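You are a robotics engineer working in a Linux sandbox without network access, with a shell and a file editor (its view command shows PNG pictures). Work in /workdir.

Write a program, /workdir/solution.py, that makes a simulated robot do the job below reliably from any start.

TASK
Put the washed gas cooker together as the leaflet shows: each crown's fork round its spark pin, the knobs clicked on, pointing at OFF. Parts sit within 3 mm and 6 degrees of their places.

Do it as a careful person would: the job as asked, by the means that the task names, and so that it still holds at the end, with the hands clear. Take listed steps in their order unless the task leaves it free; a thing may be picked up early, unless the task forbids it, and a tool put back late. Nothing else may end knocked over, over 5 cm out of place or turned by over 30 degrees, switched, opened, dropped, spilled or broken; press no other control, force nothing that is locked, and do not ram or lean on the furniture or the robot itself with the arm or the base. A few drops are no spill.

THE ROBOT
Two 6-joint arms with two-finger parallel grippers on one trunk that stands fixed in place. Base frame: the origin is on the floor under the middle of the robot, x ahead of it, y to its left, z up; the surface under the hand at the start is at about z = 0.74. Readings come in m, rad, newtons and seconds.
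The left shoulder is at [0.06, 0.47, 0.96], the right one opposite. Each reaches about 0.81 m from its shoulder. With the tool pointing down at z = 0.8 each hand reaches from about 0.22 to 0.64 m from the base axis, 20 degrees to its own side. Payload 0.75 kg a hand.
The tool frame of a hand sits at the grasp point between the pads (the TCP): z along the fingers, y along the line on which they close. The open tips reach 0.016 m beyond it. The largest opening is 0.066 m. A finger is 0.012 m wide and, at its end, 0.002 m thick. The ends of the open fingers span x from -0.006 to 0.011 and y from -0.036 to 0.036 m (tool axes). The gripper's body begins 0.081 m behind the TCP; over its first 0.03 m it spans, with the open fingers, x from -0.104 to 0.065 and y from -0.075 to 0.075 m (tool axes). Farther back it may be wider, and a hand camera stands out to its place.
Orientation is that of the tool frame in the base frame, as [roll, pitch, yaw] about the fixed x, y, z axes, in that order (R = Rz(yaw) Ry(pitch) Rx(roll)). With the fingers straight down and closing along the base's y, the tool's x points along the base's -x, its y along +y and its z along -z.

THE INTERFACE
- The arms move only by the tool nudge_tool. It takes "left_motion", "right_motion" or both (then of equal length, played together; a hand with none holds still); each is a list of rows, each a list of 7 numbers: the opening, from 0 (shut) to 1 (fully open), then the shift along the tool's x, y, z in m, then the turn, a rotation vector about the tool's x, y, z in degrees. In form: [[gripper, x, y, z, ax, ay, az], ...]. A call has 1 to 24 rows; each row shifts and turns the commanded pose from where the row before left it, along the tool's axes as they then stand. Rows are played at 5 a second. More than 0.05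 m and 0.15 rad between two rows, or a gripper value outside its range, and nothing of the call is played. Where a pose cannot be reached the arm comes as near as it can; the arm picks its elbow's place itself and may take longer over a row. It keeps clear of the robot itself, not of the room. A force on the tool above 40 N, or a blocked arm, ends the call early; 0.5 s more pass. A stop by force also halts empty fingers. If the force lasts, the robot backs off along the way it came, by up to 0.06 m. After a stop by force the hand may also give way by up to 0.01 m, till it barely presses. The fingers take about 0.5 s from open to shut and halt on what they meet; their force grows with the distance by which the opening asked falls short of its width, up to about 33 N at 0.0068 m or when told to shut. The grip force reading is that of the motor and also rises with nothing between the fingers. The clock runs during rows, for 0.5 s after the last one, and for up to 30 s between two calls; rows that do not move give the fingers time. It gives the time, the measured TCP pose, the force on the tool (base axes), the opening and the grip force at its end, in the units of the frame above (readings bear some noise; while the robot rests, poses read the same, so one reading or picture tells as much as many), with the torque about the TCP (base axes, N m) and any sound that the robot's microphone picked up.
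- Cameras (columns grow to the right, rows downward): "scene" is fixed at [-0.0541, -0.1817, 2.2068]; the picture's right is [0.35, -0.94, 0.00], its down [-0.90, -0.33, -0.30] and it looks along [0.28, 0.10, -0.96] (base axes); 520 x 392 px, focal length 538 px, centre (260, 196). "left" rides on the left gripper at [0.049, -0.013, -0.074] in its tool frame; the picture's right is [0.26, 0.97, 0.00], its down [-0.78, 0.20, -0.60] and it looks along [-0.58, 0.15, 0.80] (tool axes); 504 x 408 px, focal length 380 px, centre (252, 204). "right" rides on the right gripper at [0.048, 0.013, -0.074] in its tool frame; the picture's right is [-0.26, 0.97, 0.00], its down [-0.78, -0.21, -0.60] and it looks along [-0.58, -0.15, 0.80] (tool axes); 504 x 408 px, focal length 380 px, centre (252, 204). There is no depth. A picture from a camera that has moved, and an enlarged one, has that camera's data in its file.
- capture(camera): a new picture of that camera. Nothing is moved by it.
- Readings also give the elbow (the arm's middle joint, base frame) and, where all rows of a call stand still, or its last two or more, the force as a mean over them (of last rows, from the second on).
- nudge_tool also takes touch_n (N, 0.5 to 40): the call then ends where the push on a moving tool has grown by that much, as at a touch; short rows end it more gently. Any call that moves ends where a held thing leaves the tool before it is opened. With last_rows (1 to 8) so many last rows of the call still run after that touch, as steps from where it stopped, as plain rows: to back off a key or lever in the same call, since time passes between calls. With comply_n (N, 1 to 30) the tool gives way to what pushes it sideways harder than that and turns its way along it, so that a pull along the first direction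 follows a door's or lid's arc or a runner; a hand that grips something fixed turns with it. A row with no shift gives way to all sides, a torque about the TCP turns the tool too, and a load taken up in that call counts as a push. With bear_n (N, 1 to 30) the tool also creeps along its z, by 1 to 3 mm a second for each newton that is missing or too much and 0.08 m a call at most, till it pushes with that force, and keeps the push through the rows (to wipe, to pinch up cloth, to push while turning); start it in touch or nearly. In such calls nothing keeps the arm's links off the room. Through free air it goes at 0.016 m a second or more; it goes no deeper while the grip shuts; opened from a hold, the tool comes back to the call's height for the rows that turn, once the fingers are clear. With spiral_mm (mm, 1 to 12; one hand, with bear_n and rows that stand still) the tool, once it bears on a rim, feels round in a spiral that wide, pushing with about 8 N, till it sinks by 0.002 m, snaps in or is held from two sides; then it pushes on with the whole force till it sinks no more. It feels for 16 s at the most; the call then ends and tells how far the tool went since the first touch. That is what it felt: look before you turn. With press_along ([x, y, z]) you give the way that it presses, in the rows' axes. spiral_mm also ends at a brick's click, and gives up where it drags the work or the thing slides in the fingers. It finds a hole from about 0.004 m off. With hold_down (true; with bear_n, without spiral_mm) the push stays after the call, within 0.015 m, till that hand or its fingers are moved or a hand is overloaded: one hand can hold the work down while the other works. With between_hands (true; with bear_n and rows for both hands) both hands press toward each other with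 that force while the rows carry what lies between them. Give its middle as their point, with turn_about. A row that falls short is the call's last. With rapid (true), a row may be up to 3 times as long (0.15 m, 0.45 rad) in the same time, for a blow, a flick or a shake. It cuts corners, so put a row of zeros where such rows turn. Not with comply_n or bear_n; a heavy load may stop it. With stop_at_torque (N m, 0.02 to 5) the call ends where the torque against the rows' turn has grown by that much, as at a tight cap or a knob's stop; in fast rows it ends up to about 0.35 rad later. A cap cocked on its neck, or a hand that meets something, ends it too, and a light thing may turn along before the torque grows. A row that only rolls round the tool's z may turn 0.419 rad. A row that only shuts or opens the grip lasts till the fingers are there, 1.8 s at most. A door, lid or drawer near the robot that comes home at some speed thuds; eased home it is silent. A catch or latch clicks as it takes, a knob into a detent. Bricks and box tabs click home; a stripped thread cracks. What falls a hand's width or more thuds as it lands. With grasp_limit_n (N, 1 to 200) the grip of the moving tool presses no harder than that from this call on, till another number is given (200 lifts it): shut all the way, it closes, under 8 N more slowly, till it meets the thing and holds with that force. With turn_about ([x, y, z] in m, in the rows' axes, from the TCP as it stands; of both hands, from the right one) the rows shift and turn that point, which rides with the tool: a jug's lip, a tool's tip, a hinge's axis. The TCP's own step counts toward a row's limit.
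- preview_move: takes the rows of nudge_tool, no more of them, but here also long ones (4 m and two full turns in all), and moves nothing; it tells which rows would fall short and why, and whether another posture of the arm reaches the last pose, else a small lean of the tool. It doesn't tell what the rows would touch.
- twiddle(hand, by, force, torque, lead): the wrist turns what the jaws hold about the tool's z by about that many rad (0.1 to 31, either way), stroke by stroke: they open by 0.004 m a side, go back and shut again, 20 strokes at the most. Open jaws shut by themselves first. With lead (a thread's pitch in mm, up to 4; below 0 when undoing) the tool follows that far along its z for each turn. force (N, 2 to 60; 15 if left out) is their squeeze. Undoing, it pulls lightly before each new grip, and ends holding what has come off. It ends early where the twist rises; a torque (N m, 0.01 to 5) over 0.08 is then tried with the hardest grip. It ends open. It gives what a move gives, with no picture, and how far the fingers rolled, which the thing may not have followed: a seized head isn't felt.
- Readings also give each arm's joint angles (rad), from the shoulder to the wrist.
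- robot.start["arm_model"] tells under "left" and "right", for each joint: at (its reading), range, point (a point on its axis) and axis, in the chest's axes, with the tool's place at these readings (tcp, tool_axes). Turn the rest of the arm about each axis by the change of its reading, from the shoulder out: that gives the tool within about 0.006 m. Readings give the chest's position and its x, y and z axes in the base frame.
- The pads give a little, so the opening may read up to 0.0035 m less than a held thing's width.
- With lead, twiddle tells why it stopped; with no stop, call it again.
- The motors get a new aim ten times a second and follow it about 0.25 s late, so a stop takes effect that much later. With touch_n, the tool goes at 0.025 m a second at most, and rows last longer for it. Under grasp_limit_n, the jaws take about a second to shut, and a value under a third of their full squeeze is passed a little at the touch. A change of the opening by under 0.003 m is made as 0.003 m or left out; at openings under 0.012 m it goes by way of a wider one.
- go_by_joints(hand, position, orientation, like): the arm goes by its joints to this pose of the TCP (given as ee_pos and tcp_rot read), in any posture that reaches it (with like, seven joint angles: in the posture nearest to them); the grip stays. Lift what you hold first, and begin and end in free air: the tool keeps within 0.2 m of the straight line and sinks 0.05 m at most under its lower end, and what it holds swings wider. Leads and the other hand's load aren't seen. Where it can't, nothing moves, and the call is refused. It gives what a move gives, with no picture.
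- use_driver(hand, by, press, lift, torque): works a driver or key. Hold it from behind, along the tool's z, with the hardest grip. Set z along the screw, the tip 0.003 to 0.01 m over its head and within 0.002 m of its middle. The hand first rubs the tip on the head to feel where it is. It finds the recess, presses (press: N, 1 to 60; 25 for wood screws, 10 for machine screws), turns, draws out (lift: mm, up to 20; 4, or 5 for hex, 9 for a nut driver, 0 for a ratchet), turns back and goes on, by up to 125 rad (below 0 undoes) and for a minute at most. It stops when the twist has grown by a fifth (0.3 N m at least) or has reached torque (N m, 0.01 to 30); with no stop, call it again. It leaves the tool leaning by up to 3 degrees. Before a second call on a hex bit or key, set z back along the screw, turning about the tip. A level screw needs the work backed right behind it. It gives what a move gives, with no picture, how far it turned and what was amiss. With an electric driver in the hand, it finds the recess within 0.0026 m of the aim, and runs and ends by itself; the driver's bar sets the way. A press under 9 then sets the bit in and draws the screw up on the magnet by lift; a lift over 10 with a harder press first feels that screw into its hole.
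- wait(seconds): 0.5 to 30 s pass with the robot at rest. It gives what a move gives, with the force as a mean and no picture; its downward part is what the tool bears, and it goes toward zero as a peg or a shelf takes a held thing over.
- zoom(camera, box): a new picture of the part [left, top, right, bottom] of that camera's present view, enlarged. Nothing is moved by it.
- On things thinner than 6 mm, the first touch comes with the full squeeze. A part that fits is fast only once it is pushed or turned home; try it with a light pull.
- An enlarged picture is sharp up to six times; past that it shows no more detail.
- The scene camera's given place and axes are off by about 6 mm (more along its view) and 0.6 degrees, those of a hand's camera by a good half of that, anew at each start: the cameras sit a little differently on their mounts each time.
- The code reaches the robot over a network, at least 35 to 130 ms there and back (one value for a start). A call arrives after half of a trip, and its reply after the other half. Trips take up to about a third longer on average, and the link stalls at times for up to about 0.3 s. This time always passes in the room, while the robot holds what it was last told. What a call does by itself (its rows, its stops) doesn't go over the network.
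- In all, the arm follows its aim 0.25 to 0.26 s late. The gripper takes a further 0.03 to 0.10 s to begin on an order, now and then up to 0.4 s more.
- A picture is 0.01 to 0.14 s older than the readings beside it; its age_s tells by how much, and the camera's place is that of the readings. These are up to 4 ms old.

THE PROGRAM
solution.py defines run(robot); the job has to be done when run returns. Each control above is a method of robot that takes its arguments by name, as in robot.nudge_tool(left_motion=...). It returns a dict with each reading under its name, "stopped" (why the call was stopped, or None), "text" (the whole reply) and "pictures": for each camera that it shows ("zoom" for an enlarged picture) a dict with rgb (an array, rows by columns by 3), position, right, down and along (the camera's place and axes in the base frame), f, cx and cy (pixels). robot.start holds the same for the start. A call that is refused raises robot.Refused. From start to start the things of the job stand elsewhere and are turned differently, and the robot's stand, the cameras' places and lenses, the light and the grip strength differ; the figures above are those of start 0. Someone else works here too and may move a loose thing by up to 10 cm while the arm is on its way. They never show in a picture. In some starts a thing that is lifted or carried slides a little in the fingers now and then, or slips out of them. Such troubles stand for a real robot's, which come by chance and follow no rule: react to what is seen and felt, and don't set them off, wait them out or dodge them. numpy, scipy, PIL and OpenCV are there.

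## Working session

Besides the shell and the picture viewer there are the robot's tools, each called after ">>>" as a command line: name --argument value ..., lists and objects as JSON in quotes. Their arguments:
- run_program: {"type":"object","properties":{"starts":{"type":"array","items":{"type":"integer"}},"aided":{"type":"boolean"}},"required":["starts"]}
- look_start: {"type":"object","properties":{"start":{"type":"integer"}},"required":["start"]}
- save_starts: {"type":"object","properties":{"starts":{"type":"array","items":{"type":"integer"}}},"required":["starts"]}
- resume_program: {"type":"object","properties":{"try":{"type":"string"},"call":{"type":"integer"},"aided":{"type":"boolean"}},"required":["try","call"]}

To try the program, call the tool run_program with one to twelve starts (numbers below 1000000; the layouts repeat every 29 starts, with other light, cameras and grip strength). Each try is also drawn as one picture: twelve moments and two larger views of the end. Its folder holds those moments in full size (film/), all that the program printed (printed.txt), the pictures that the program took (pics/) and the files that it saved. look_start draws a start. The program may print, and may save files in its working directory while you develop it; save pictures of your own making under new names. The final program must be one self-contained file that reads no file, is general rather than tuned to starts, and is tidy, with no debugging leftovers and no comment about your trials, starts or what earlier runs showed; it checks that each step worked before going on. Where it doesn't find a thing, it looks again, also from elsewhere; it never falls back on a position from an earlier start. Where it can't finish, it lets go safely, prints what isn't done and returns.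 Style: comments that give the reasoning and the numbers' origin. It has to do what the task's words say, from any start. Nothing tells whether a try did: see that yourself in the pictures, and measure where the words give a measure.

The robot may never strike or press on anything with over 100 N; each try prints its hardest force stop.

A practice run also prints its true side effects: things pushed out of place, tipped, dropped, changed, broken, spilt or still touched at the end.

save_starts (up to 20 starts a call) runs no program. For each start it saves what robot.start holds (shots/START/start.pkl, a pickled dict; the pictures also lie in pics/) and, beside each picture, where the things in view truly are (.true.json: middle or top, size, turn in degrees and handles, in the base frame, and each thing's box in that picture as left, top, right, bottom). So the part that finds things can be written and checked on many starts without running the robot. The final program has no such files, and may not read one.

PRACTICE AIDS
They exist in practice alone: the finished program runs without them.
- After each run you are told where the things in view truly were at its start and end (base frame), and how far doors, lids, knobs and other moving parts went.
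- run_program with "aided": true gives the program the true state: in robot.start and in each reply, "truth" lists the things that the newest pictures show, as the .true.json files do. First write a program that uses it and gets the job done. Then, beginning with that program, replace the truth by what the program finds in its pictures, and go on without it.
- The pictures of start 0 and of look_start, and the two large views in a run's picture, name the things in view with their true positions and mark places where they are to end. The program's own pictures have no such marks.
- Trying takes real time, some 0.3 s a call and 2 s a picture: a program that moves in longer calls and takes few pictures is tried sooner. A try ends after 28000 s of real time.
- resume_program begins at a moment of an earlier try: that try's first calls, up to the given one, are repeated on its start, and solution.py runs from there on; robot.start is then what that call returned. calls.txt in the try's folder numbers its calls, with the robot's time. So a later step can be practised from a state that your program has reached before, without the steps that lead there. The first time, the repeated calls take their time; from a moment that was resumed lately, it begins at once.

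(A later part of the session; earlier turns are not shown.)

```bash
cd /workdir; cat dev/src/70_job.py dev/dbg.py
```

```text
# ---------------------------------------------------------------- the job

# Views of the cooker that tell an arm's errors apart: how far to the arm's own side of the
# cooker's middle, from how far, and the hand's turn and lean in degrees.
CALIBRATION_VIEWS = ((0.12, 0.2, 0, -10), (0.15, 0.14, 0, 0), (0.15, 0.14, -80, 0),
                     (0.15, 0.14, 80, 0), (0.0, 0.14, 0, 20), (0.08, 0.12, -30, 0))
# A hand's camera takes in some 25 by 15 cm from 22 cm away.
SEARCH_PLACES = [np.array(place) for place in itertools.product((0.25, 0.39, 0.53, 0.67), np.arange(-0.6, 0.61, 0.2))]
# Three parts take three to six moves; the rest is for trouble.
MOVES_PER_STEP = 24


class Job:
    def __init__(self, robot):
        self.hands = [Hand(robot, side) for side in ("left", "right")]
        self.scene, self.calibration = Scene(robot), Calibration(self.hands)
        self.calibration.put_cooker(level((0, 0, TABLE_GUESS + COOKER_HEIGHT)))
        self.parts = ([kind(size) for kind in (Crown, Cap) for size in SIZES]
                      + [kind() for kind in (Support, Knob) for _ in BURNERS])
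        self.room = Room(self.calibration, self.parts)
        for hand in self.hands:
            hand.room = self.room

    def park(self, but=None):
        for hand in self.hands:
            if hand is not but:
                hand.park()

    def calibration_views(self, hand):
        self.park(but=hand)
        views = []
        for aside, distance, turn, lean in CALIBRATION_VIEWS:
            aim = apply(self.room.cooker, (-30 * MM, 0, 0))
            aim[1] = np.clip(aim[1] - hand.sign * aside, -0.3, 0.3)
            pose = hand.overlook(aim, distance, turn * DEG, lean * DEG)
            if pose is not None:
                hand.travel(pose)
                views.append(hand.picture())
        mounts = [find_mount(hand, view) for view in views]
        say('  mounts', [(round(m.share, 2), (m.pose[:3, 3] / MM).round(1).tolist()) for m in mounts])  #DBG
        hand.mount = max(mounts, key=lambda fit: fit.hits).pose
        return [hand.prepared(view) for view in views]

    def calibrate(self):
        self.park()
        cooker = self.scene.find_cooker()
        self.calibration.put_cooker(cooker)
        self.scene.map(self.room)
        views = [(hand, k, view) for hand in self.hands for k, view in enumerate(self.calibration_views(hand))]
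        for hand, k, view in views:
            self.calibration.update(hand, view, cooker_outline(self.room.sizes), wide=k < 4)
        # Each burner has the socket whose rims fit best, and no two are alike.
        hits = np.array([[sum(view.fit(lambda eye: joined(socket_edges(y, size, eye)), self.room.cooker,
                                       [0.5 * MM] * 3 + [1e-4] * 3, reaches=(3, 2, 2)).hits for _, _, view in views)
                          for size in SIZES] for y in BURNERS])
        order = max(itertools.permutations(range(3)), key=lambda order: hits[range(3), order].sum())
        self.room.sizes = [SIZES[k] for k in order]
        # A second pass starts near the answer, and has the sockets to go by.
        self.calibration.forget()
        fits = [self.calibration.update(hand, view, cooker_outline(self.room.sizes)) for hand, _, view in views]
        say('  sizes', self.room.sizes, hits.round().tolist(), [round(f.share, 2) for f in fits])  #DBG
        self.calibration.anchor()
        self.scene.error = self.room.cooker @ inv(cooker) @ self.scene.error
        self.park()
        self.scene.align(self.room)

    def survey(self):
        """With the fixed camera, see which parts have left their places, and look for those."""
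        self.park()
        candidates = self.scene.map(self.room)

        def is_at(part, place, is_ring):
            return part.pose is not None and isinstance(part, Support) == is_ring and norm(part.pose[:2, 3] - place) < 25 * MM

        for part in self.parts:
            if part.pose is not None and not self.room.on_cooker(part.pose[:3, 3]):
                if not any(is_at(part, *candidate) for candidate in candidates):
                    part.lose()
        for place, is_ring in candidates:
            missing = [part for part in self.parts if part.pose is None and isinstance(part, Support) == is_ring]
            if missing and not any(is_at(part, place, is_ring) for part in self.parts):
                guess = level((*place, self.room.floor(place)))
                view = self.scene.zoom(guess, 85 * MM)
                keep('zoom', view, guess)  #DBG
                self.identify(view, guess, missing, STANDING * (1, 1, 0.2, 0.2, 0.2, 1))

    def identify(self, view, guess, missing, spread):
        """If one of the missing parts shows near a guessed pose, enter it there."""
        free = view.free.copy()
        if not self.room.on_cooker(guess[:3, 3]):
            view.hide(apply(self.room.cooker, COOKER_BOX))
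        fits = {part: part.locate(view, guess, 12 * MM, spread) for part in {part.name: part for part in missing}.values()}
        say('  blob', guess[:2, 3] / MM, [(p.name[0] + p.name[-3:], round(f.share, 2), round(f.merit)) for p, f in fits.items()])  #DBG
        part = max(fits, key=lambda part: fits[part].merit)
        if fits[part].merit > 10:
            part.pose = fits[part].pose
            note('seen', part, fits[part], guess, view)  #DBG
        view.free, view.fields = free, {}

    def search(self, part):
        """Look for a part with the hands' cameras, first where it was last seen."""
        last = part.last_seen[:2] if part.last_seen is not None else self.room.cooker[:2, 3]
        for place in [last] + sorted(SEARCH_PLACES, key=lambda place: norm(place - last)):
            aim = np.r_[place, self.room.floor(place)]
            hand = min(self.hands, key=lambda hand: norm(aim - hand.shoulder))
            pose = hand.overlook(aim, 0.18)
            if pose is None:
                continue
            self.park(but=hand)
            hand.grip, hand.opening = 1.0, FULL_OPENING
            hand.travel(pose)
            view = hand.look()
            self.room.hide_parts(view)
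            keep('search', view, part.name)  #DBG
            for guess in likely_poses(view, part, self.room):
                self.identify(view, guess, [each for each in self.parts if each.pose is None and each is not part] + [part], ANYHOW)
                if part.pose is not None:
                    return
        raise Trouble("it was not found")

    def assign(self, part, parts):
        """Crowns and caps go by size. Supports and knobs go where they have least far to go."""
        def home(y):
            return level((STEM_X * isinstance(part, Knob), y, part.rise))

        def cost(each, y):
            far = norm((self.room.cooker @ home(y) - each.pose)[:2, 3]) if each.pose is not None else 1.0
            return far ** 2 - (far < each.radius + 10 * MM)

        if part.size:
            part.home = home(BURNERS[self.room.sizes.index(part.size)])
        else:
            order = min(itertools.permutations(BURNERS), key=lambda order: sum(map(cost, parts, order)))
            part.home = home(order[parts.index(part)])
        if isinstance(part, Cap):
            crown = next(each for each in self.parts if isinstance(each, Crown) and each.size == part.size)
            part.home[:2, 3] = apply(inv(self.room.cooker), crown.pose[:3, 3])[:2]

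    def advance(self, part):
        """Take a part one move nearer to its seat."""
        move, final = plan(self.room, self.hands, part)
        hand = move.arm
        say(part.name, hand.side, 'final' if final else 'relay', f'cost {move.cost:.1f} lean {np.arccos(-move.grasp[2, 2]) / DEG:.0f} grip {part.grips.index(move.grip)} t={hand.reply["time"]:.0f}')  #DBG
        self.park(but=hand)
        hand.grip, hand.opening = move.grip.opening / FULL_OPENING, move.grip.opening
        hand.go_to_view(part.pose @ move.grasp)
        expected = part.pose
        hand.find(part, 20 * MM)
        # If it lies otherwise than planned for, the next move is planned anew.
        if norm((part.pose - expected)[:2, 3]) > 10 * MM or abs(part.turn_from(expected, part.pose)) > 8 * DEG:
            return
        hand.take(part, move)
        if final:
            hand.seat(move)
        else:
            hand.set_down(move.target)
            hand.find(part, 12 * MM)

    def recover(self, part):
        """Free the hands, and look afresh for the part that gave trouble."""
        for hand in self.hands:
            hand.empty()
        self.park()
        part.lose()
        # A second trouble may come from the fixed camera's mistake.
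        if part.troubles % 2:
            self.survey()

    def confirm(self, parts):
        """See with the fixed camera that nothing has been knocked off its seat."""
        self.park()
        self.scene.align(self.room)
        for part in parts:
            seat, view = self.room.seat(part), self.scene.zoom(part.pose, 85 * MM)
            found = part.locate(view, seat, 12 * MM, STANDING * (1, 1, 0.2, 0.2, 0.2, 1))
            note('confirm', part, found, seat, view)  #DBG

    def step(self, kind):
        """Seat the three parts of a kind. Returns whether they all sit."""
        parts, troubled = [part for part in self.parts if isinstance(part, kind)], None
        for _ in range(MOVES_PER_STEP):
            if all(part.seated for part in parts):
                self.confirm([part for part in self.parts if part.seated and (part in parts or not isinstance(part, Crown))])
                return True
            part = troubled or min((part for part in parts if not part.seated), key=lambda part: part.troubles // 3)
            try:
                if troubled:
                    self.recover(part)
                troubled = None
                if part.pose is None:
                    self.search(part)
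                self.assign(part, parts)
                self.advance(part)
            except Trouble as trouble:
                print(f"{part.name}: {trouble}")
                say('TROUBLE', part.name, trouble)  #DBG
                troubled = part
                part.troubles += 1
        return False

    def run(self):
        self.calibrate()
        self.survey()
        all(self.step(kind) for kind in (Crown, Cap, Support, Knob))
        self.park()


def run(robot):
    Job(robot).run()
# ---- dev harness
import re as _re, pickle, time as _time, os as _os, traceback as _tb
np.set_printoptions(linewidth=250,suppress=True,precision=1)
_LOG=open('log.txt','w'); _KEEP=[]; _N=[0]; _R=[None]
def T6(p): return to_twist(p)*[1e3,1e3,1e3,57.3,57.3,57.3]
def say(*a):
    print(_re.sub(r"np.float64\((.*?)\)",r"\1"," ".join(str(round(x,2) if isinstance(x,float) else x) for x in a)),file=_LOG,flush=True)
def keep(tag,*a):
    _KEEP.append((tag,[dict(rgb=x.rgb,f=x.f,centre=x.centre,camera=x.camera,given=x.given,free=np.packbits(x.free),reading=getattr(x,'reading',None)) if isinstance(x,View) else x for x in a]))
def note(tag,part,found,prior,view,outline=None):
    _N[0]+=1; outline=outline or part.outline
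    say(f'  [{_N[0]}/c{_R[0].n}] {tag} {part.name if part else ""} share {found.share:.2f} hits {found.hits:.0f}',T6(inv(prior)@found.pose))
    a=(255*(view.rgb[:,:,::-1]/255.)**.6).astype(np.uint8); a=np.ascontiguousarray(a); a[view.free==0]//=np.array([1,1,2],np.uint8)
    P,_=outline(apply(inv(found.pose),view.camera[:3,3])); uv=view.pixels(apply(found.pose,P))
    for u in np.round(uv[view.is_free(uv)]).astype(int): a[u[1],u[0]]=(0,0,255)
    cv2.putText(a,f'{_N[0]} {tag} {found.share:.2f}',(5,15),0,0.5,(0,0,255),1); cv2.imwrite(f'o{_N[0]:03d}.jpg',a,[1,93])
    keep(tag,_N[0],part.name if part else None,found.pose,prior,view,_R[0].truth)
class Spy:
    def __init__(s,r): s.r=r; s.start=r.start; s.Refused=r.Refused; s.n=0; s.truth=None; _R[0]=s
    def __getattr__(s,name):
        def f(**k):
            s.n+=1; o=getattr(s.r,name)(**k); s.truth=o.get('truth',s.truth)
            if o.get('stopped'): say('   STOP',s.n,o['stopped'],o.get('time'))
            if o.get('heard'): say('   HEARD',s.n,repr(o.get('heard')))
            return o
        return f
_run=run
def run(robot):
    t=_time.time()
    try: _run(Spy(robot))
    except Exception:
        say(_tb.format_exc()); print(_tb.format_exc()[-600:])
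    say('calls',_R[0].n,'real',round(_time.time()-t))
    pickle.dump(_KEEP,open('keep.pkl','wb'))
```

```bash
cd /workdir; cat dev/src/20_vision.py dev/src/25_solids.py dev/src/30_things.py
```

```text
# ---------------------------------------------------------------- fitting edges

class View:
    """A picture with its camera. An outline is a function of the eye's place in a
    thing's own frame that gives points on the visible edges and their directions."""

    def __init__(self, picture):
        self.rgb, self.f = np.asarray(picture["rgb"]), picture["f"]
        self.centre = np.array([picture["cx"], picture["cy"]]) - 0.5
        axes = np.array([picture["right"], picture["down"], picture["along"]]).T
        self.given = frame(picture["position"], Rotation.from_matrix(axes).as_matrix())
        self.camera = self.given
        self.free = np.zeros(self.rgb.shape[:2], np.uint8)
        self.free[3:-3, 3:-3] = 1
        # The root evens out the contrast between black parts and bright steel.
        image = cv2.GaussianBlur(16 * np.sqrt(self.rgb.astype(np.float32) + 4), (0, 0), 0.8)
        self.gx = cv2.Sobel(image, cv2.CV_32F, 1, 0) / 8
        self.gy = cv2.Sobel(image, cv2.CV_32F, 0, 1) / 8
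        self.fields = {}

    def project(self, points):
        """Pixels of points given in the camera's frame."""
        return self.centre + self.f * points[..., :2] / np.maximum(points[..., 2:], 1e-3)

    def pixels(self, points):
        return self.project(apply(inv(self.camera), points))

    def on_plane(self, pixels, height):
        rays = np.c_[(np.atleast_2d(pixels) - self.centre) / self.f, np.ones(np.size(pixels) // 2)]
        rays = rays @ self.camera[:3, :3].T
        return self.camera[:3, 3] + rays * (height - self.camera[2, 3]) / rays[:, 2:]

    def sample(self, image, pixels):
        if not pixels.size:
            return np.zeros(pixels.shape[:2] + image.shape[2:])
        return cv2.remap(image, pixels.astype(np.float32), None, cv2.INTER_LINEAR)

    def is_free(self, pixels):
        return self.sample(self.free, pixels[None])[0] > 0

    def hide(self, points, margin=3):
        """Mask out the hull of these points (base frame) as standing in the way."""
        local = apply(inv(self.camera), points)
        pixels = self.project(local[local[:, 2] > 0.005])
        if len(pixels) > 2:
            hull = cv2.convexHull(np.clip(pixels, -5000, 5000).round().astype(np.int32))
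            cv2.fillConvexPoly(self.free, hull, 0)
            cv2.polylines(self.free, [hull], True, 0, 2 * margin + 1)
        self.fields = {}

    def scale(self, pose):
        """Pixels per metre at this place."""
        return self.f / norm(pose[:3, 3] - self.camera[:3, 3])

    def brightness(self, points):
        """The median grey value at those of the points that are in view."""
        pixels = self.pixels(points)
        values = self.sample(self.rgb, pixels[None])[0][self.is_free(pixels)]
        return float(np.median(values)) if len(values) else np.nan

    def _trace(self, local, directions):
        pixels = self.project(local)
        return pixels, unit(self.project(local + 1e-4 * directions) - pixels)

    def match(self, outline, poses, blur):
        """For each pose, how well edges in the picture run along the outline (about 0 to 1)."""
        if blur not in self.fields:
            power = (self.gx ** 2 + self.gy ** 2).mean(2) + 2.5 ** 2
            doubled = np.dstack([(self.gy ** 2 - self.gx ** 2).mean(2), (-2 * self.gx * self.gy).mean(2)])
            self.fields[blur] = cv2.GaussianBlur(doubled * (self.free / power)[..., None], (0, 0), blur)
        poses = inv(self.camera) @ np.array(poses)
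        points, directions = outline(inv(poses[len(poses) // 2])[:3, 3])
        if not len(points):
            return np.zeros(len(poses))
        scores = []
        for batch in np.array_split(poses.astype(np.float32), len(poses) // 500 + 1):
            axes = batch[:, :3, :3].transpose(0, 2, 1)
            pixels, t = self._trace(points @ axes + batch[:, None, :3, 3], directions @ axes)
            got = self.sample(self.fields[blur], pixels)
            scores.append((got[..., 0] * (t[..., 0] ** 2 - t[..., 1] ** 2)
                           + got[..., 1] * 2 * t[..., 0] * t[..., 1]).mean(1))
        return np.concatenate(scores)

    def edges(self, pixels, along, reach):
        """The offset across `along` to the likeliest edge near each pixel, and its weight."""
        across = np.stack([along[:, 1], -along[:, 0]], 1)
        steps = np.arange(-reach - 1, reach + 1.01, 0.5)
        slope = 0
        for side in (-1.5, 0, 1.5):
            at = (pixels + side * along)[:, None] + steps[None, :, None] * across[:, None]
            slope = slope + (self.sample(self.gx, at) * across[:, 0, None, None]
                             + self.sample(self.gy, at) * across[:, 1, None, None]) / 3
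        slope = np.sqrt((slope ** 2).mean(2))
        a, b, c = slope[:, :-2], slope[:, 1:-1], slope[:, 2:]
        weight = np.where((b > a) & (b >= c) & (b > 1), b * b / (b * b + 9), 0)
        offset = steps[1:-1] + 0.25 * np.clip((a - c) / np.minimum(a - 2 * b + c, -1e-6), -1, 1)
        best = np.arange(len(b)), (weight * np.exp(-0.5 * (offset / (0.6 * reach)) ** 2)).argmax(1)
        return across, offset[best], weight[best]

    def fit(self, outline, prior, spread, start=None, reaches=(6, 5, 4, 3, 3, 2, 2)):
        """Pull a pose onto the picture's edges.

        `spread` is the covariance of the pose about `prior` (or its six standard
        deviations) in the thing's own frame; `reaches` are the search widths in
        pixels, one for each round."""
        spread = np.diag(np.square(spread)) if np.ndim(spread) == 1 else spread
        stiffness = np.linalg.inv(spread)
        pose = prior if start is None else start
        for reach in reaches:
            seen = inv(self.camera) @ pose
            points, directions = outline(inv(seen)[:3, 3])
            local = apply(seen, points)
            pixels, along = self._trace(local, directions @ seen[:3, :3].T)
            keep = self.is_free(pixels) & (local[:, 2] > 0.02)
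            if keep.sum() < 8:
                return Fit(pose, np.zeros((6, 6)), 0.0, 0.0)
            points, local = points[keep], local[keep]
            across, offset, weight = self.edges(pixels[keep], along[keep], reach)
            pull = np.c_[across, -(across * local[:, :2]).sum(1) / local[:, 2]] * self.f / local[:, 2:]
            pull = pull @ seen[:3, :3]
            slopes = np.c_[pull, np.cross(points, pull)]
            away, step = to_twist(inv(prior) @ pose), np.zeros(6)
            for _ in range(5):
                trust = weight / (1 + ((offset - slopes @ step) / (0.3 * reach)) ** 2)
                information = slopes.T @ (slopes * trust[:, None])
                step = np.linalg.solve(information + stiffness, slopes.T @ (trust * offset) - stiffness @ away)
            pose = pose @ from_twist(step)
        hits = (weight * (np.abs(offset - slopes @ step) < 1)).sum()
        return Fit(pose, information, hits, hits / len(weight))


class Fit:
    """A fitted pose. `hits` counts the outline's points that lie within a pixel of
    an edge, weighted by contrast; `share` is their part of those in view."""

    def __init__(self, pose, information, hits, share):
        self.pose, self.information, self.hits, self.share = pose, information, hits, share
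        # For telling models apart: up to 35 % of an outline meets edges by chance.
        self.merit = hits - 0.35 * hits / max(share, 1e-6)


def grid(pose, reach, step):
    """Poses shifted over a level square round `pose`."""
    steps = np.arange(-reach, reach + step / 2, step)
    poses = np.tile(pose, (len(steps) ** 2, 1, 1))
    poses[:, :2, 3] += np.array(list(itertools.product(steps, steps)))
    return poses


def ring(centre, radius, count):
    """Points of a level circle, their directions and their outward normals."""
    angles = (np.arange(count) + 0.5) * 2 * np.pi / count
    out = np.c_[np.cos(angles), np.sin(angles), np.zeros(count)]
    return np.asarray(centre) + radius * out, np.cross(UP, out), out


def circle(centre, radius, count, eye=None, facing=0.0, rise=0.0):
    """A level circle. With an eye, only where the wall at it faces the eye; the
    wall's normal rises by `rise` for a cone, and a negative radius looks inward."""
    points, directions, out = ring(centre, abs(radius), count)
    if eye is None:
        return points, directions
    normals = unit(np.sign(radius) * out + rise * UP)
    keep = (normals * unit(eye - points)).sum(1) > facing
    return points[keep], directions[keep]


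def line(a, b, count):
    a, b = np.array(a, float), np.array(b, float)
    return a + np.outer((np.arange(count) + 0.5) / count, b - a), np.tile(unit(b - a), (count, 1))


def rod(a, b, radius, count, eye):
    """The two sides of a round rod, as the eye sees them."""
    points, directions = line(a, b, count)
    toward = eye - a - directions[0] * ((eye - a) @ directions[0])
    sine = radius / norm(toward)
    side = np.cross(directions[0], unit(toward)) * np.sqrt(max(0, 1 - sine ** 2))
    return [(points + radius * (sine * unit(toward) + s * side), directions) for s in (1, -1)]


def joined(edges):
    return np.vstack([e[0] for e in edges]), np.vstack([e[1] for e in edges])


# ---------------------------------------------------------------- solids

def rim(points, along, a, b, bevel, eye, crease):
    """What shows of a rounded edge between faces with the normals `a` and `b`: its
    silhouette, and with `crease` also the edge itself where both faces are in view."""
    toward = unit(eye - points)
    fa, fb = (a * toward).sum(1, keepdims=True), (b * toward).sum(1, keepdims=True)
    keep = ((fa * fb < 0) | (crease & (fa > 0.15) & (fb > 0.15)))[:, 0]
    return (points + bevel * (unit(abs(fb) * a + abs(fa) * b) - a - b))[keep], along[keep]


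class Drum:
    """An upright round solid, hollow if it has a bore. Sizes are given in mm."""

    def __init__(self, radius, low, high, bore=0.0, bevel=0.0, crease=False, count=72):
        self.radius, self.low, self.high, self.bore, self.bevel = np.array([radius, low, high, bore, bevel]) * MM
        self.crease, self.count = crease, count

    def contains(self, points):
        r, z = np.hypot(points[..., 0], points[..., 1]), points[..., 2]
        return (r < self.radius) & (r >= self.bore) & (z > self.low) & (z < self.high)

    def edges(self, eye):
        found = []
        for radius, side in ((self.radius, 1), (self.bore, -1))[:1 + (self.bore > 0)]:
            for height, face in ((self.high, UP), (self.low, -UP)):
                points, along, out = ring(height * UP, radius, self.count)
                found.append(rim(points, along, side * out, face, self.bevel, eye, self.crease))
        if np.hypot(*eye[:2]) > 2 * self.radius:
            found += rod((self.low + self.bevel) * UP, (self.high - self.bevel) * UP, self.radius, 4, eye)
        return found

    def hulls(self):
        """Convex pieces; a thin ring is cut up, so that its opening stays free."""
        points = np.stack([ring(z * UP, r, 24)[0] for z in (self.low, self.high) for r in (self.bore, self.radius)], 1)
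        if self.bore < 0.8 * self.radius:
            return [points.reshape(-1, 3)]
        return list(np.concatenate([points, np.roll(points, 1, 0)], 1))


class Block:
    """A box between two corners (mm), turned by `yaw` about the thing's axis."""

    def __init__(self, low, high, bevel=0.0, yaw=0.0, step=2.0, crease=False):
        self.bounds, self.bevel, self.axes = np.array([low, high]) * MM, bevel * MM, rot_z(yaw)
        self.crease = crease
        lines = []
        for k, i, j in ((0, 1, 2), (1, 2, 0), (2, 0, 1)):
            for si, sj in itertools.product((0, 1), repeat=2):
                ends = self.bounds.copy()
                ends[:, i], ends[:, j] = self.bounds[si, i], self.bounds[sj, j]
                ends[:, k] += self.bevel, -self.bevel
                points, along = line(*ends, int(round((high[k] - low[k]) / step, 1)) or 1)
                faces = (2 * si - 1) * np.eye(3)[i], (2 * sj - 1) * np.eye(3)[j]
                lines.append(np.stack(np.broadcast_arrays(points, along, *faces)))
        self.lines = np.concatenate(lines, 1) @ self.axes.T

    def contains(self, points):
        local = points @ self.axes
        return ((local > self.bounds[0]) & (local < self.bounds[1])).all(-1)

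    def edges(self, eye):
        return [rim(*self.lines, self.bevel, eye, self.crease)]

    def hulls(self):
        return [np.array(list(itertools.product(*self.bounds.T))) @ self.axes.T]


def solid_outline(solids, blockers=()):
    """The outline of some solids, less what they or the `blockers` hide."""
    def outline(eye):
        points, along = joined([edge for solid in solids for edge in solid.edges(eye)])
        rays = points[:, None] + np.geomspace(3 * MM, 70 * MM, 24)[:, None] * unit(eye - points)[:, None]
        hidden = np.any([solid.contains(rays).any(1) for solid in (*solids, *blockers)], 0)
        return points[~hidden], along[~hidden]
    return outline


# ---------------------------------------------------------------- the things

# All sizes were measured in pictures from several sides.
FULL_OPENING = 66 * MM
# A finger: its inner face narrows to a 10 mm edge, 16.5 mm beyond the TCP.
TIP = np.array([2.9, 0, 16.5]) * MM
FINGER = np.array([[7.8, 0, 16.5], [-2.0, 0, 16.5], [-18.6, 4.5, -30],
                   [7.8, 2.1, 16.5], [17.2, 22.2, -30]]) * MM
FINGER_BLADE = np.vstack([FINGER, np.array([[-18.6, 22.2, -30], [17.2, 4.5, -30]]) * MM])
# The thick root of a finger, which hides much when the fingers are near each other.
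FINGER_ROOT = np.array([[x, y, z] for x in (-24, 21) for y in (3, 27) for z in (-27, -60)]) * MM
FINGER_SKIN = np.array([FINGER_BLADE[tip] + (FINGER_BLADE[root] - FINGER_BLADE[tip]) * back / 46.5
                        for tip, root in ((0, 6), (1, 2), (3, 4), (1, 5)) for back in (0, 3, 7, 12, 19, 27, 36, 46.5)])
# The fingers' rails, the box that sticks out opposite the camera, and the camera in its own frame.
HAND_BODY = np.array([(x, y, z) for xs, ys in (((-22, 22), range(-75, 76, 25)), ((-104, -80, -55), (-24, 0, 24)))
                      for x in xs for y in ys for z in (-81, -111)]) * MM
CAMERA_BOX = np.array(list(itertools.product((-9, 9), (-9, 9), (0, -12)))) * MM

# The cooker's frame lies on its top under the middle burner; x points from the
# knobs to the burners, which is also the way to OFF and to the spark pins.
COOKER_HEIGHT = 58 * MM
COOKER_FRONT, COOKER_BACK, COOKER_SIDE, COOKER_BEVEL = -130.7 * MM, 85 * MM, 250.5 * MM, 4 * MM
COOKER_BOX = np.array(list(itertools.product((COOKER_FRONT, COOKER_BACK), (-COOKER_SIDE, COOKER_SIDE), (-COOKER_HEIGHT, 0))))
BURNERS = (166.7 * MM, 0.0, -166.7 * MM)
DISH_FOOT, DISH_TOP, DISH_HEIGHT = 54.15 * MM, 50.5 * MM, 5.75 * MM
SOCKET_HEIGHT = 15.6 * MM
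STEM_X, STEM_RADIUS, STEM_HEIGHT = -105.1 * MM, 2.9 * MM, 13 * MM
SIZES = ("small", "medium", "large")
SOCKET = dict(zip(SIZES, np.array([15.7, 17.3, 18.8]) * MM))
BORE = dict(zip(SIZES, np.array([8.7, 10.25, 11.8]) * MM))
PIN_X = dict(zip(SIZES, np.array([27.2, 31.3, 35.4]) * MM))
PIN_HEIGHT = 29 * MM
# The gas inlet sticks out at the back: x, y, radius and top of a cylinder round it.
INLET = (95 * MM, 190 * MM, 15 * MM, -15 * MM)


def finger_points(points, opening):
    return [(points + [0, opening / 2, 0]) * [1, side, 1] for side in (1, -1)]


def finger_outline(opening):
    edges = []
    for near, far, root, outer, outer_root in finger_points(FINGER, opening):
        edges += [line(near + 0.1 * (far - near), far + 0.1 * (near - far), 10),
                  line(far + 0.03 * (root - far), far + 0.8 * (root - far), 24),
                  line(outer + 0.03 * (outer_root - outer), outer + 0.55 * (outer_root - outer), 24)]
    return lambda eye: joined(edges)


def socket_edges(y, size, eye):
    return [circle((0, y, SOCKET_HEIGHT), SOCKET[size], 36),
            circle((0, y, SOCKET_HEIGHT), BORE[size], 24),
            circle((0, y, DISH_HEIGHT), SOCKET[size], 36, eye, 0.25)]


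def cooker_outline(sizes):
    """`sizes` names each burner's socket, or holds None where it is unknown or covered."""
    def outline(eye):
        edges = []
        for y, size in zip(BURNERS, sizes):
            edges += [circle((0, y, 0), DISH_FOOT, 90, eye, 0.25, (DISH_FOOT - DISH_TOP) / DISH_HEIGHT),
                      circle((0, y, DISH_HEIGHT), DISH_TOP, 90),
                      circle((STEM_X, y, STEM_HEIGHT), STEM_RADIUS, 12)]
            edges += rod((STEM_X, y, 2 * MM), (STEM_X, y, STEM_HEIGHT - MM), STEM_RADIUS, 5, eye)
            edges += socket_edges(y, size, eye) if size else []
        # The top's rounded edges are sharp only where they stand against the table.
        b = COOKER_BEVEL
        corners = np.array([(COOKER_BACK - b, COOKER_SIDE - b, -b), (COOKER_BACK - b, b - COOKER_SIDE, -b),
                            (COOKER_FRONT + b, b - COOKER_SIDE, -b), (COOKER_FRONT + b, COOKER_SIDE - b, -b)])
        for start, end in zip(corners, np.roll(corners, -1, 0)):
            out = np.cross(UP, unit(end - start))
            if (eye - start) @ out < 0:
                sides = rod(start, end, b, int(norm(end - start) / (5 * MM)), eye)
                edges.append(max(sides, key=lambda side: side[0][0] @ out))
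        return joined(edges)
    return outline
```

```bash
cd /workdir; cat dev/src/32_parts.py dev/src/40_calib.py dev/src/50_survey.py; cat dev/t18.py dev/lg.sh dev/ed.py
```

```text
class Grip:
    """A way to take a part; sizes are given in mm. The fingers close on `width`, with
    their tips `height` over its foot and `back` from its axis. Leaning, their edge
    dips at its rear end, so they go up and ahead by `lift` times the lean's sine.
    A grip with a `cost` is the less sure one; a `makeshift` is good for fetching but not for seating."""

    def __init__(self, width, height, lift=0.0, back=0.0, headings=None, cost=0.0, makeshift=False):
        self.width, self.height, self.lift, self.back = np.array([width, height, lift, back]) * MM
        self.opening = min(FULL_OPENING, self.width + 18 * MM)
        self.headings, self.cost, self.makeshift = headings, cost, makeshift

    def pose(self, heading, lean):
        """The hand's pose in the part's frame."""
        axes, lift = hand_axes(heading, lean), self.lift * np.sin(lean)
        return frame(rot_z(heading) @ (lift - self.back, 0, self.height + lift) - axes @ TIP, axes)


class Part:
    """A loose part. Its frame lies at the middle of its foot, with x along the fork
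    or the knob's mark. The first `round_solids` of its solids look alike at any yaw.

    period     the yaw after which it repeats itself, 0 if it is round
    rise       the height of its foot over the cooker's top when it is seated
    sink       how far it goes down from first meeting its seat until it is home
    foot       the radius that it stands on
    easy_lean  the hand's lean up to which it is seated without trouble
    plain      the share of its outline that must fit for it to count as seen
    askew      how far it may sit rolled or turned between the pads
    slack      the yaw from its seat that is accepted: 6 degrees less the measuring error
    """
    size, period, round_solids, easy_lean = None, 2 * np.pi, 1, 30 * DEG
    plain, askew, slack = 0.4, 3 * DEG, 4.5 * DEG

    def __init__(self):
        self.pose, self.last_seen, self.home, self.seated, self.troubles = None, None, None, False, 0
        self.outline = solid_outline(self.solids)
        self.hulls = [hull for solid in self.solids for hull in solid.hulls()]
        self.corners = np.vstack(self.hulls)
        self.radius, self.height = np.hypot(*self.corners[:, :2].T).max(), self.corners[:, 2].max()
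        self.name = f"{self.size} {self.kind}" if self.size else self.kind

    def lose(self):
        if self.pose is not None:
            self.last_seen, self.pose, self.seated = self.pose[:3, 3], None, False

    def posts(self):
        """Upright cylinders (x, y, radius, top) that enclose the part."""
        return np.array([[*self.pose[:2, 3], self.radius, apply(self.pose, self.corners)[:, 2].max()]])

    def in_the_way(self, points):
        """Whether points of the hand (last axis but one) would meet the part where they should not."""
        return np.zeros(points.shape[:-2], bool)

    def locate(self, view, guess, reach, spread):
        """Find the part, at any yaw, within `reach` of a guessed pose."""
        scale = view.scale(guess)
        blur = max(1.0, round(0.7 * MM * scale))
        centred = solid_outline(self.solids[:self.round_solids])
        guesses = grid(guess, reach, blur / scale)
        pose = guesses[view.match(centred, guesses, blur).argmax()]
        pose = view.fit(centred, pose, spread, reaches=(4, 3, 2)).pose
        if self.period:
            keys = solid_outline(self.solids[self.round_solids:], self.solids[:self.round_solids])
            turned = [pose @ level(yaw=yaw) for yaw in np.arange(0, self.period, 3 * DEG)]
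            pose = max(turned, key=lambda each: view.match(keys, [each], blur)[0])
        return view.fit(self.outline, self.right_way_round(view, pose), spread)

    def right_way_round(self, view, pose):
        return pose

    def sits_on(self, seat):
        """Once down, a part is held within 1 mm; caught on a rim it is 4 mm aside or up, or tilts by 7 degrees or more."""
        off = inv(seat) @ self.pose
        say('  OFF SEAT', T6(off)[:5], self.turn_from(seat, self.pose) / DEG)  #DBG
        return (norm(off[:2, 3]) < 2.7 * MM and abs(off[2, 3]) < 3.5 * MM and tilt_of(off) < 4.5 * DEG
                and abs(self.turn_from(seat, self.pose)) < self.slack)

    def turn_from(self, a, b):
        """The least yaw that takes the part from one pose to looking as in another."""
        return wrap(yaw_of(b) - yaw_of(a), self.period) if self.period else 0.0


class Crown(Part):
    kind, round_solids = "crown", 2
    # Round the pin the fork has under 6 degrees of play; beside it, it would be over 15 off.
    slack = 9 * DEG
    # Its 9 mm spigot goes into the socket.
    sink, rise = 9 * MM, SOCKET_HEIGHT - 9 * MM

    def __init__(self, size):
        radius, hole = {"small": (21, 5.8), "medium": (25, 7.3), "large": (29, 8.8)}[size]
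        self.size, self.foot = size, BORE[size]
        self.solids = [Drum(radius - 0.45, 14, 21, radius - 8.2, crease=True), Drum(radius, 9, 14, hole, crease=True),
                       Block((radius - 1, 4.2, 9), (radius + 11, 7.2, 14), 0.5, step=1.2),
                       Block((radius - 1, -7.2, 9), (radius + 11, -4.2, 14), 0.5, step=1.2)]
        # Along its whole wall, which leaves room to slide; or else higher up, at worst just over the fork.
        self.grips = [Grip(2 * radius, 6, lift=3), Grip(2 * radius, 11, cost=1),
                      Grip(2 * radius, 15.5, lift=5, cost=4, makeshift=True)]
        super().__init__()

    def posts(self):
        body, fork = self.solids[1].radius, apply(self.pose, (self.radius - 6 * MM, 0, 14 * MM))
        return np.array([[*self.pose[:2, 3], body, super().posts()[0, 3]], [*fork[:2], 9.5 * MM, fork[2]]])

    def in_the_way(self, points):
        x, y, z = np.moveaxis(points, -1, 0)
        return ((x > 0) & (x < self.radius + 2 * MM) & (abs(y) < 8.5 * MM) & (z < 15 * MM)).any(-1)


class Cap(Part):
    kind, period = "cap", 0
    # Its disc ends on top of the 21 mm crown, with the 6.5 mm spigot in the crown's recess.
    sink, rise = 6.5 * MM, Crown.rise + 14.5 * MM

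    def __init__(self, size):
        radius = {"small": 21.5, "medium": 25.5, "large": 29.5}[size]
        self.size, self.foot = size, (radius - 9.5) * MM
        self.solids, self.grips = [Drum(radius, 6.5, 11, bevel=0.7)], [Grip(2 * radius, 3.5, lift=2.5)]
        super().__init__()


class Support(Part):
    kind, period, foot, easy_lean, askew = "pot support", np.pi / 2, 60 * MM, 25 * DEG, 0.5 * DEG
    # Its ring goes round the dish, with the prongs on the diagonals as in the leaflet.
    sink, rise = DISH_HEIGHT, 0.0
    solids = [Drum(59.6, 0, 11, 54.8, 0.3, crease=True),
              *(Block(low, (64, 2.25, 45), 1.1, yaw * DEG, 3.7, crease=True) for yaw in (45, 135, 225, 315)
                for low in ((55.5, -2.25, 1), (34.2, -2.25, 39)))]
    # By the inner end of the nearest prong, as close to its middle as can be.
    grips = [Grip(4.5, 32, back=42, headings=(45, 135, 225, 315))]


class Knob(Part):
    kind, foot, easy_lean = "knob", 16 * MM, 15 * DEG
    sink, rise = 13 * MM, 2.5 * MM
    solids = [Drum(16, 0, 12, bevel=0.7), Block((-15.2, -5.7, 12), (15.2, 5.7, 25.5), 2.3, step=1.5),
              Block((2.3, -1.25, 25.5), (13.4, 1.25, 25.9), step=1.0)]
    # By its ridge, just over the disc, which then bears the push onto the stem; or else by the disc.
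    grips = [Grip(11.4, 14, lift=3, headings=(0, 180)), Grip(32, 3.5, lift=2.5, cost=0.5, makeshift=True)]

    def right_way_round(self, view, pose):
        mark = line((4 * MM, 0, 26 * MM), (12 * MM, 0, 26 * MM), 9)[0]
        return max((pose, pose @ level(yaw=np.pi)), key=lambda each: view.brightness(apply(each, mark)))


# ---------------------------------------------------------------- calibration

def find_mount(arm, view):
    """The camera's true pose in the hand, from where the open fingers show."""
    view.camera = arm.nominal_mount
    outline = finger_outline(arm.width)
    steps = np.arange(-9, 9.1, 1.5) * MM
    guesses = [frame(shift) for shift in itertools.product(steps, repeat=3)]
    start = guesses[view.match(outline, guesses, 2.0).argmax()]
    # The mount is off by about 3 mm and a quarter of a degree.
    found = view.fit(outline, frame(), [3 * MM] * 3 + [0.25 * DEG] * 3, start, (8, 6, 5, 4, 3, 3, 2, 2))
    found.pose = inv(found.pose) @ arm.nominal_mount
    return found


class Calibration:
    """A Kalman filter over the cooker's place and both arms' errors, fed with
    pictures of the cooker from the hands."""

    COOKER_SPREAD = np.array([15 * MM, 15 * MM, 3 * MM, 1.5 * DEG])
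    # What a single view departs from the model by: play in the joints, noise in the readings.
    VIEW_SPREAD = np.array([0.5 * MM] * 3 + [0.2 * DEG] * 3)

    def __init__(self, arms):
        self.arms = arms
        self.state = np.zeros(4 + 2 * len(ARM_ERRORS))
        self.forget()

    def forget(self):
        self.covariance = np.diag(np.r_[self.COOKER_SPREAD, ARM_ERRORS, ARM_ERRORS] ** 2)

    def put_cooker(self, pose):
        self.state[:4] = *pose[:3, 3], yaw_of(pose)
        self.covariance[:4], self.covariance[:, :4] = 0, 0
        self.covariance[:4, :4] = np.diag(self.COOKER_SPREAD ** 2)

    def anchor(self):
        """Keep the cooker where it is reckoned to be, so that all further news goes to the arms."""
        links = self.covariance[:, :4]
        self.covariance = self.covariance - links @ np.linalg.solve(links[:4], links.T)

    @property
    def cooker(self):
        return level(self.state[:3], self.state[3])

    def _slots(self, arm):
        return 4 + len(ARM_ERRORS) * self.arms.index(arm) + np.arange(len(ARM_ERRORS))

    def _cooker_in_hand(self, arm, reading, state):
        return inv(arm.actual(reading, state[self._slots(arm)])) @ level(state[:3], state[3])

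    def update(self, arm, view, outline, wide=False):
        """Fit the cooker in a view from `arm`. If it fits, learn from it and move the
        view's camera to where the fit shows it to be."""
        expected = self._cooker_in_hand(arm, view.reading, self.state)
        slopes = np.zeros((6, len(self.state)))
        for k in np.r_[:4, self._slots(arm)]:
            nudged = self.state + 1e-5 * np.eye(len(self.state))[k]
            slopes[:, k] = to_twist(inv(expected) @ self._cooker_in_hand(arm, view.reading, nudged)) / 1e-5
        spread = slopes @ self.covariance @ slopes.T + spread_at(expected, self.VIEW_SPREAD)
        cooker = self.cooker
        view.camera = cooker @ inv(expected) @ arm.mount
        if wide:
            # Before calibration the camera may look 10 degrees amiss.
            turns = np.arange(-13, 13.1, 0.5) * DEG
            guesses = [view.camera @ from_twist([0, 0, depth, 0, 0, roll]) for roll in np.arange(-6, 7, 2) * DEG
                       for depth in (-10 * MM, 0, 10 * MM)]
            pans = np.tile(np.eye(4), (len(turns) ** 2, 1, 1))
            pans[:, :3, :3] = Rotation.from_rotvec([(a, b, 0) for a in turns for b in turns]).as_matrix()
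            guesses = np.concatenate([g @ pans @ inv(view.camera) @ cooker for g in guesses])
            scores = view.match(outline, guesses, 2.5)
            fits = [view.fit(outline, cooker, 4 * spread, guesses[k], (10, 8, 6, 5, 4, 3, 3, 2, 2))
                    for k in np.argsort(-scores)[:12:2]]
        else:
            guesses = grid(cooker, 4 * MM, 0.5 * MM)
            starts = (cooker, guesses[view.match(outline, guesses, 1.0).argmax()])
            fits = [view.fit(outline, cooker, 4 * spread, start, (5, 4, 3, 3, 2, 2)) for start in starts]
        # Edge points err alike by about 2 pixels, hence the factors of 4.
        found = max(fits, key=lambda fit: fit.hits)
        found.good = found.hits > 25 and found.share > 0.3
        if found.good:
            after = np.linalg.inv(np.linalg.inv(spread) + found.information / 4)
            gain = self.covariance @ slopes.T @ np.linalg.inv(spread)
            self.state = self.state + gain @ to_twist(inv(cooker) @ found.pose)
            self.covariance = self.covariance - gain @ (spread - after) @ gain.T
            for each in self.arms:
                each.errors = self.state[self._slots(each)]
            view.camera = self.cooker @ inv(found.pose) @ view.camera
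        return found


# ---------------------------------------------------------------- the fixed camera

# The table is at "about 0.74"; the cooker, once found, gives the exact height.
TABLE_GUESS = 0.74
# A map of all that the arms can reach.
CELL = 4 * MM
MAP = np.dstack(np.meshgrid(np.arange(0.05, 0.95, CELL), np.arange(-0.9, 0.9, CELL), indexing="ij"))


def disc(radius):
    steps = np.arange(-int(radius / CELL), int(radius / CELL) + 1) * CELL
    return (np.hypot(*np.meshgrid(steps, steps)) <= radius).astype(np.uint8)


def mean_over(image, outer, inner=0.0):
    """The mean of a map over a disc or ring round each cell."""
    steps = np.arange(-int(outer / CELL) - 1, int(outer / CELL) + 2) * CELL
    r = np.hypot(*np.meshgrid(steps, steps))
    kernel = np.clip((outer - r) / CELL + 0.5, 0, 1) * (np.clip((r - inner) / CELL + 0.5, 0, 1) if inner else 1)
    return cv2.filter2D(image.astype(np.float32), -1, kernel / kernel.sum())


class Scene:
    """The fixed camera. `error` takes its stated pose to the calibrated one."""

    def __init__(self, robot):
        self.robot, self.error, self.last, self.first = robot, frame(), None, None

    def look(self):
        self.last = View(self.robot.capture(camera="scene")["pictures"]["scene"])
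        self.last.camera = self.error @ self.last.given
        return self.last

    def zoom(self, pose, reach):
        """An enlarged picture of what lies within `reach` of a place."""
        middle = self.last.project(apply(inv(self.error @ self.last.given), pose[:3, 3]))
        half, size = reach * self.last.scale(pose), self.last.rgb.shape[1::-1]
        box = np.r_[np.maximum(middle - half, 0), np.minimum(middle + half, size)]
        view = View(self.robot.zoom(camera="scene", box=box.tolist())["pictures"]["zoom"])
        view.camera = self.error @ view.given
        return view

    def find_cooker(self):
        """Three dishes in a row give its place; its stems and edges tell which side is its front."""
        view, top = self.look(), TABLE_GUESS + COOKER_HEIGHT
        poses = np.tile(level((0, 0, top)), (MAP[..., 0].size, 1, 1))
        poses[:, :2, 3] = MAP.reshape(-1, 2)
        rims = circle((0, 0, DISH_HEIGHT / 2), (DISH_FOOT + DISH_TOP) / 2, 48)
        dishes = view.match(lambda eye: rims, poses, 1.0).reshape(MAP.shape[:2])
        rows = []
        for yaw in np.arange(0, np.pi, DEG):
            step = rot_z(yaw)[:2, 1] * BURNERS[0] / CELL
            score = sum(np.roll(dishes, np.round(k * step).astype(int), (0, 1)) for k in (-1, 0, 1))
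            rows.append((score.max(), yaw, score.argmax()))
        _, yaw, cell = max(rows)
        view = self.zoom(poses[cell], COOKER_SIDE + 20 * MM)
        found = max((view.fit(cooker_outline([None] * 3), poses[cell] @ level(yaw=yaw + turn),
                              [5 * MM, 5 * MM, 0.2 * MM, 0.02 * DEG, 0.02 * DEG, 2 * DEG]) for turn in (0, np.pi)),
                    key=lambda fit: fit.hits)
        if found.share < 0.3:
            raise Trouble("the cooker was not found")
        return level(found.pose[:3, 3], yaw_of(found.pose))

    def align(self, room):
        """Put the camera's pose right by the cooker; it is given to 1.5 cm and 0.6 degrees."""
        view = self.zoom(room.cooker, COOKER_SIDE + 20 * MM)
        room.hide_parts(view)
        found = view.fit(cooker_outline(room.sizes), room.cooker, [5 * MM, 5 * MM, 15 * MM] + [0.6 * DEG] * 3)
        note('align', None, found, room.cooker, view, cooker_outline(room.sizes))  #DBG
        if found.share > 0.3:
            self.error = room.cooker @ inv(found.pose) @ self.error

    def map(self, room):
        """Enter the bare table and what stands behind it in the room's maps. Returns places where parts may be."""
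        view = self.look()
        self.first = self.first or view
        pixels = view.pixels(np.dstack([MAP, room.floor(MAP) + 10 * MM]))
        colours, seen = view.sample(view.rgb, pixels), view.sample(view.free, pixels) > 0
        view.hide(apply(room.cooker, COOKER_BOX), 1)
        cooker = seen & (view.sample(view.free, pixels) == 0)
        table = np.median(colours[room.on_cooker(MAP, 0.15) & seen & ~cooker], 0)
        # The cooker is compared with how it looked while bare.
        usual = np.where(cooker[..., None], view.sample(self.first.rgb, pixels), table)
        strange = np.maximum(strangeness(colours, usual), ~seen)
        # No part is wider than 7 cm but for the supports' thin rings.
        foreign = cv2.morphologyEx(np.uint8(strange > 0.5), cv2.MORPH_OPEN, disc(36 * MM))
        foreign = cv2.dilate(foreign & ~cooker, disc(12 * MM))
        room.bare = CELL * cv2.distanceTransform(1 - foreign, cv2.DIST_L2, 3)
        # The leaflet leans back at 70 degrees; whatever else lies beyond the bare table is taken for the same.
        room.relief = np.minimum(np.tan(70 * DEG) * CELL * np.cumsum(foreign * (MAP[..., 0] > room.cooker[0, 3] + 0.1), 0), 0.3)
        keep('map', strange, foreign, room.relief, ~cooker | room.on_cooker(MAP))  #DBG
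        return [each for each in blobs(strange, ~cooker | room.on_cooker(MAP)) if not room.read(foreign, each[0])]


def strangeness(colours, usual):
    """0 where a colour is the usual one, or that in shadow; 1 where it is plainly another."""
    ratio = np.log((colours + 4.0) / (usual + 4.0))
    grey = ratio.mean(-1)
    hue = np.linalg.norm(ratio - grey[..., None], axis=-1)
    return np.clip(np.maximum(hue / 0.15 - 0.6, abs(grey) / 0.4 - 1.2), 0, 1)


def blobs(strange, shown):
    """Cells of a map round which something of a part's size stands out, the plainest first."""
    def mean(outer, inner=0.0):
        return mean_over(strange * shown, outer, inner) / np.maximum(mean_over(shown, outer, inner), 0.4)

    discs = [mean(r) - mean(r + 14 * MM, r + 5 * MM) for r in np.arange(15, 31, 5) * MM]
    rings = mean(61 * MM, 53 * MM) - mean(48 * MM, 38 * MM)
    found = []
    for score, is_ring in ((np.max(discs, 0), False), (rings, True)):
        peaks = (score == cv2.dilate(score, disc(28 * MM))) & (score > 0.2)
        found += [(score[tuple(cell)], MAP[tuple(cell)], is_ring) for cell in np.argwhere(peaks)]
    return [each[1:] for each in sorted(found, key=lambda each: -each[0])]


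def likely_poses(view, part, room):
    """The three places in a view at which edges run most like the part's round outline."""
    pixels = np.argwhere(view.free[::3, ::3])[:, ::-1] * 3.0
    places = np.vstack([view.on_plane(pixels, height) for height in (room.table, room.cooker[2, 3])])
    places = places[(abs(places[:, 2] - room.floor(places)) < MM) & (np.linalg.norm(places - view.camera[:3, 3], axis=1) < 0.45)]
    poses = np.tile(np.eye(4), (len(places), 1, 1))
    poses[:, :3, 3] = places
    scores = view.match(solid_outline(part.solids[:part.round_solids]), poses, 2.0) if len(poses) else []
    for _ in range(3 * (len(poses) > 0)):
        yield poses[scores.argmax()]
        scores[np.linalg.norm(places - places[scores.argmax()], axis=1) < 20 * MM] = -1


from off import *
import json
rng=np.random.default_rng(int(sys.argv[1])); rnd=int(sys.argv[1])>0
def mk(n):
    w=n.split(); return {'crown':lambda:Crown(w[0]),'cap':lambda:Cap(w[0]),'knob':Knob,'support':Support}[w[-1]]()
F=[]
for s in range(int(sys.argv[2]),int(sys.argv[3])):
    th={}
    for c in ['scene','left','right']:
        for t in json.load(open(f'shots/{s}/pics/000_{c}.true.json'))['things']: th[(t['name'],tuple(t['centre']))]=t
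    rob=Fake(pickle.load(open(f'shots/{s}/start.pkl','rb'))); arms=[Arm(rob,x) for x in('left','right')]; cal=Calibration(arms); parts=[]
    for t in th.values():
        if 'cooker' in t['name']: cal.put_cooker(level(t['centre'][:2]+[.798],(t['yaw']+90)*DEG)@level([.015,0,0]))
        elif 'leaf' not in t['name']:
            p=mk(t['name']); yaw=(t['yaw']+90)*DEG; p.pose=level(t['centre'][:2]+[.74],yaw)@level([-.0055*(p.kind=='crown'),0,0],rng.uniform(0,7)*rnd); parts.append(p)
    room=Room(cal,parts); room.bare[:]=1; room.bare[MAP[...,0]<.25]=0; room.bare[MAP[...,0]>.66]=0; o=f'{s} n{len(parts)}:'; t0=time.time()
    for kind in('crown','cap','pot support','knob'):
        ps=[p for p in parts if p.kind==kind]; ys=sorted(BURNERS,key=lambda y:apply(cal.cooker,[0,y,0])[1]); ps.sort(key=lambda p:p.pose[1,3])
        for k,p in enumerate(ps):
            y=BURNERS[['large','small','medium'].index(p.size)] if p.size else ys[k]
            p.seat=cal.cooker@level([STEM_X*(kind=='knob'),y,p.rise]); o+=' '+kind[-2:]
            for it in range(4):
                a=min(arms,key=lambda a:norm(a.shoulder-p.pose[:3,3])); d=p.pose[:3,3]-a.shoulder
                info=f"{s} {p.name} it{it} at {p.pose[:2,3].round(2)} d={norm(d[:2]):.3f} off={wrap(yaw_of(p.pose)-np.arctan2(d[1],d[0]),np.pi)/DEG:.0f} back={apply(inv(cal.cooker),p.pose[:3,3])[:2].round(2)}"
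                try: m,fin=plan(room,arms,p)
                except Trouble: F.append('FAIL '+info+str([int(np.isfinite(Hold(room,a,p,g).costs(p.pose[:3,3])).sum()) for g in p.grips])); p.pose=p.seat; break
                lean=np.arccos(-m.grasp[2,2])/DEG
                if m.cost>9 or it>1: F.append(info+f' cost {m.cost:.1f} lean {lean:.0f} grip{p.grips.index(m.grip)} {fin}')
                o+=f"{m.arm.side[0].upper()}{lean:.0f}"+('' if fin else 'ct'[int(m.target[2,3]<.76)]); p.pose=m.target
                if fin: break
    if len(sys.argv)>4: print(o,f'{time.time()-t0:.0f}s',flush=True)
print('\n'.join(F))
#!/bin/bash
# lg.sh RUN [from-pattern] [grep -v pattern]
d=$(ls -d /workdir/runs/$1* | tail -1)
sed -n "/${2:-final cost\|relay cost}/,\$p" $d/log.txt | tr -s ' ' | sed 's/\[ /[/g' | grep -v '^ File\|^ *[~^]*$' | awk '/^ de /{l=l"|"substr($0,5); next} {if(l){print " de" l; l=""}; print}' | grep -v "${3:-xxxx}" | cut -c1-${4:-400}
def sub(p,a,b,n=1):
    p='/workdir/dev/src/'+[f for f in __import__('os').listdir('/workdir/dev/src') if f.startswith(p)][0]; s=open(p).read(); assert s.count(a)==n,(p,a,s.count(a)); open(p,'w').write(s.replace(a,b))
def between(p,a,b,new):
    p='/workdir/dev/src/'+[f for f in __import__('os').listdir('/workdir/dev/src') if f.startswith(p)][0]; s=open(p).read(); assert s.count(a)==1,(p,a,s.count(a)); i=s.index(a); j=s.index(b,i+len(a)) if b else len(s); open(p,'w').write(s[:i]+new+s[j:])
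```

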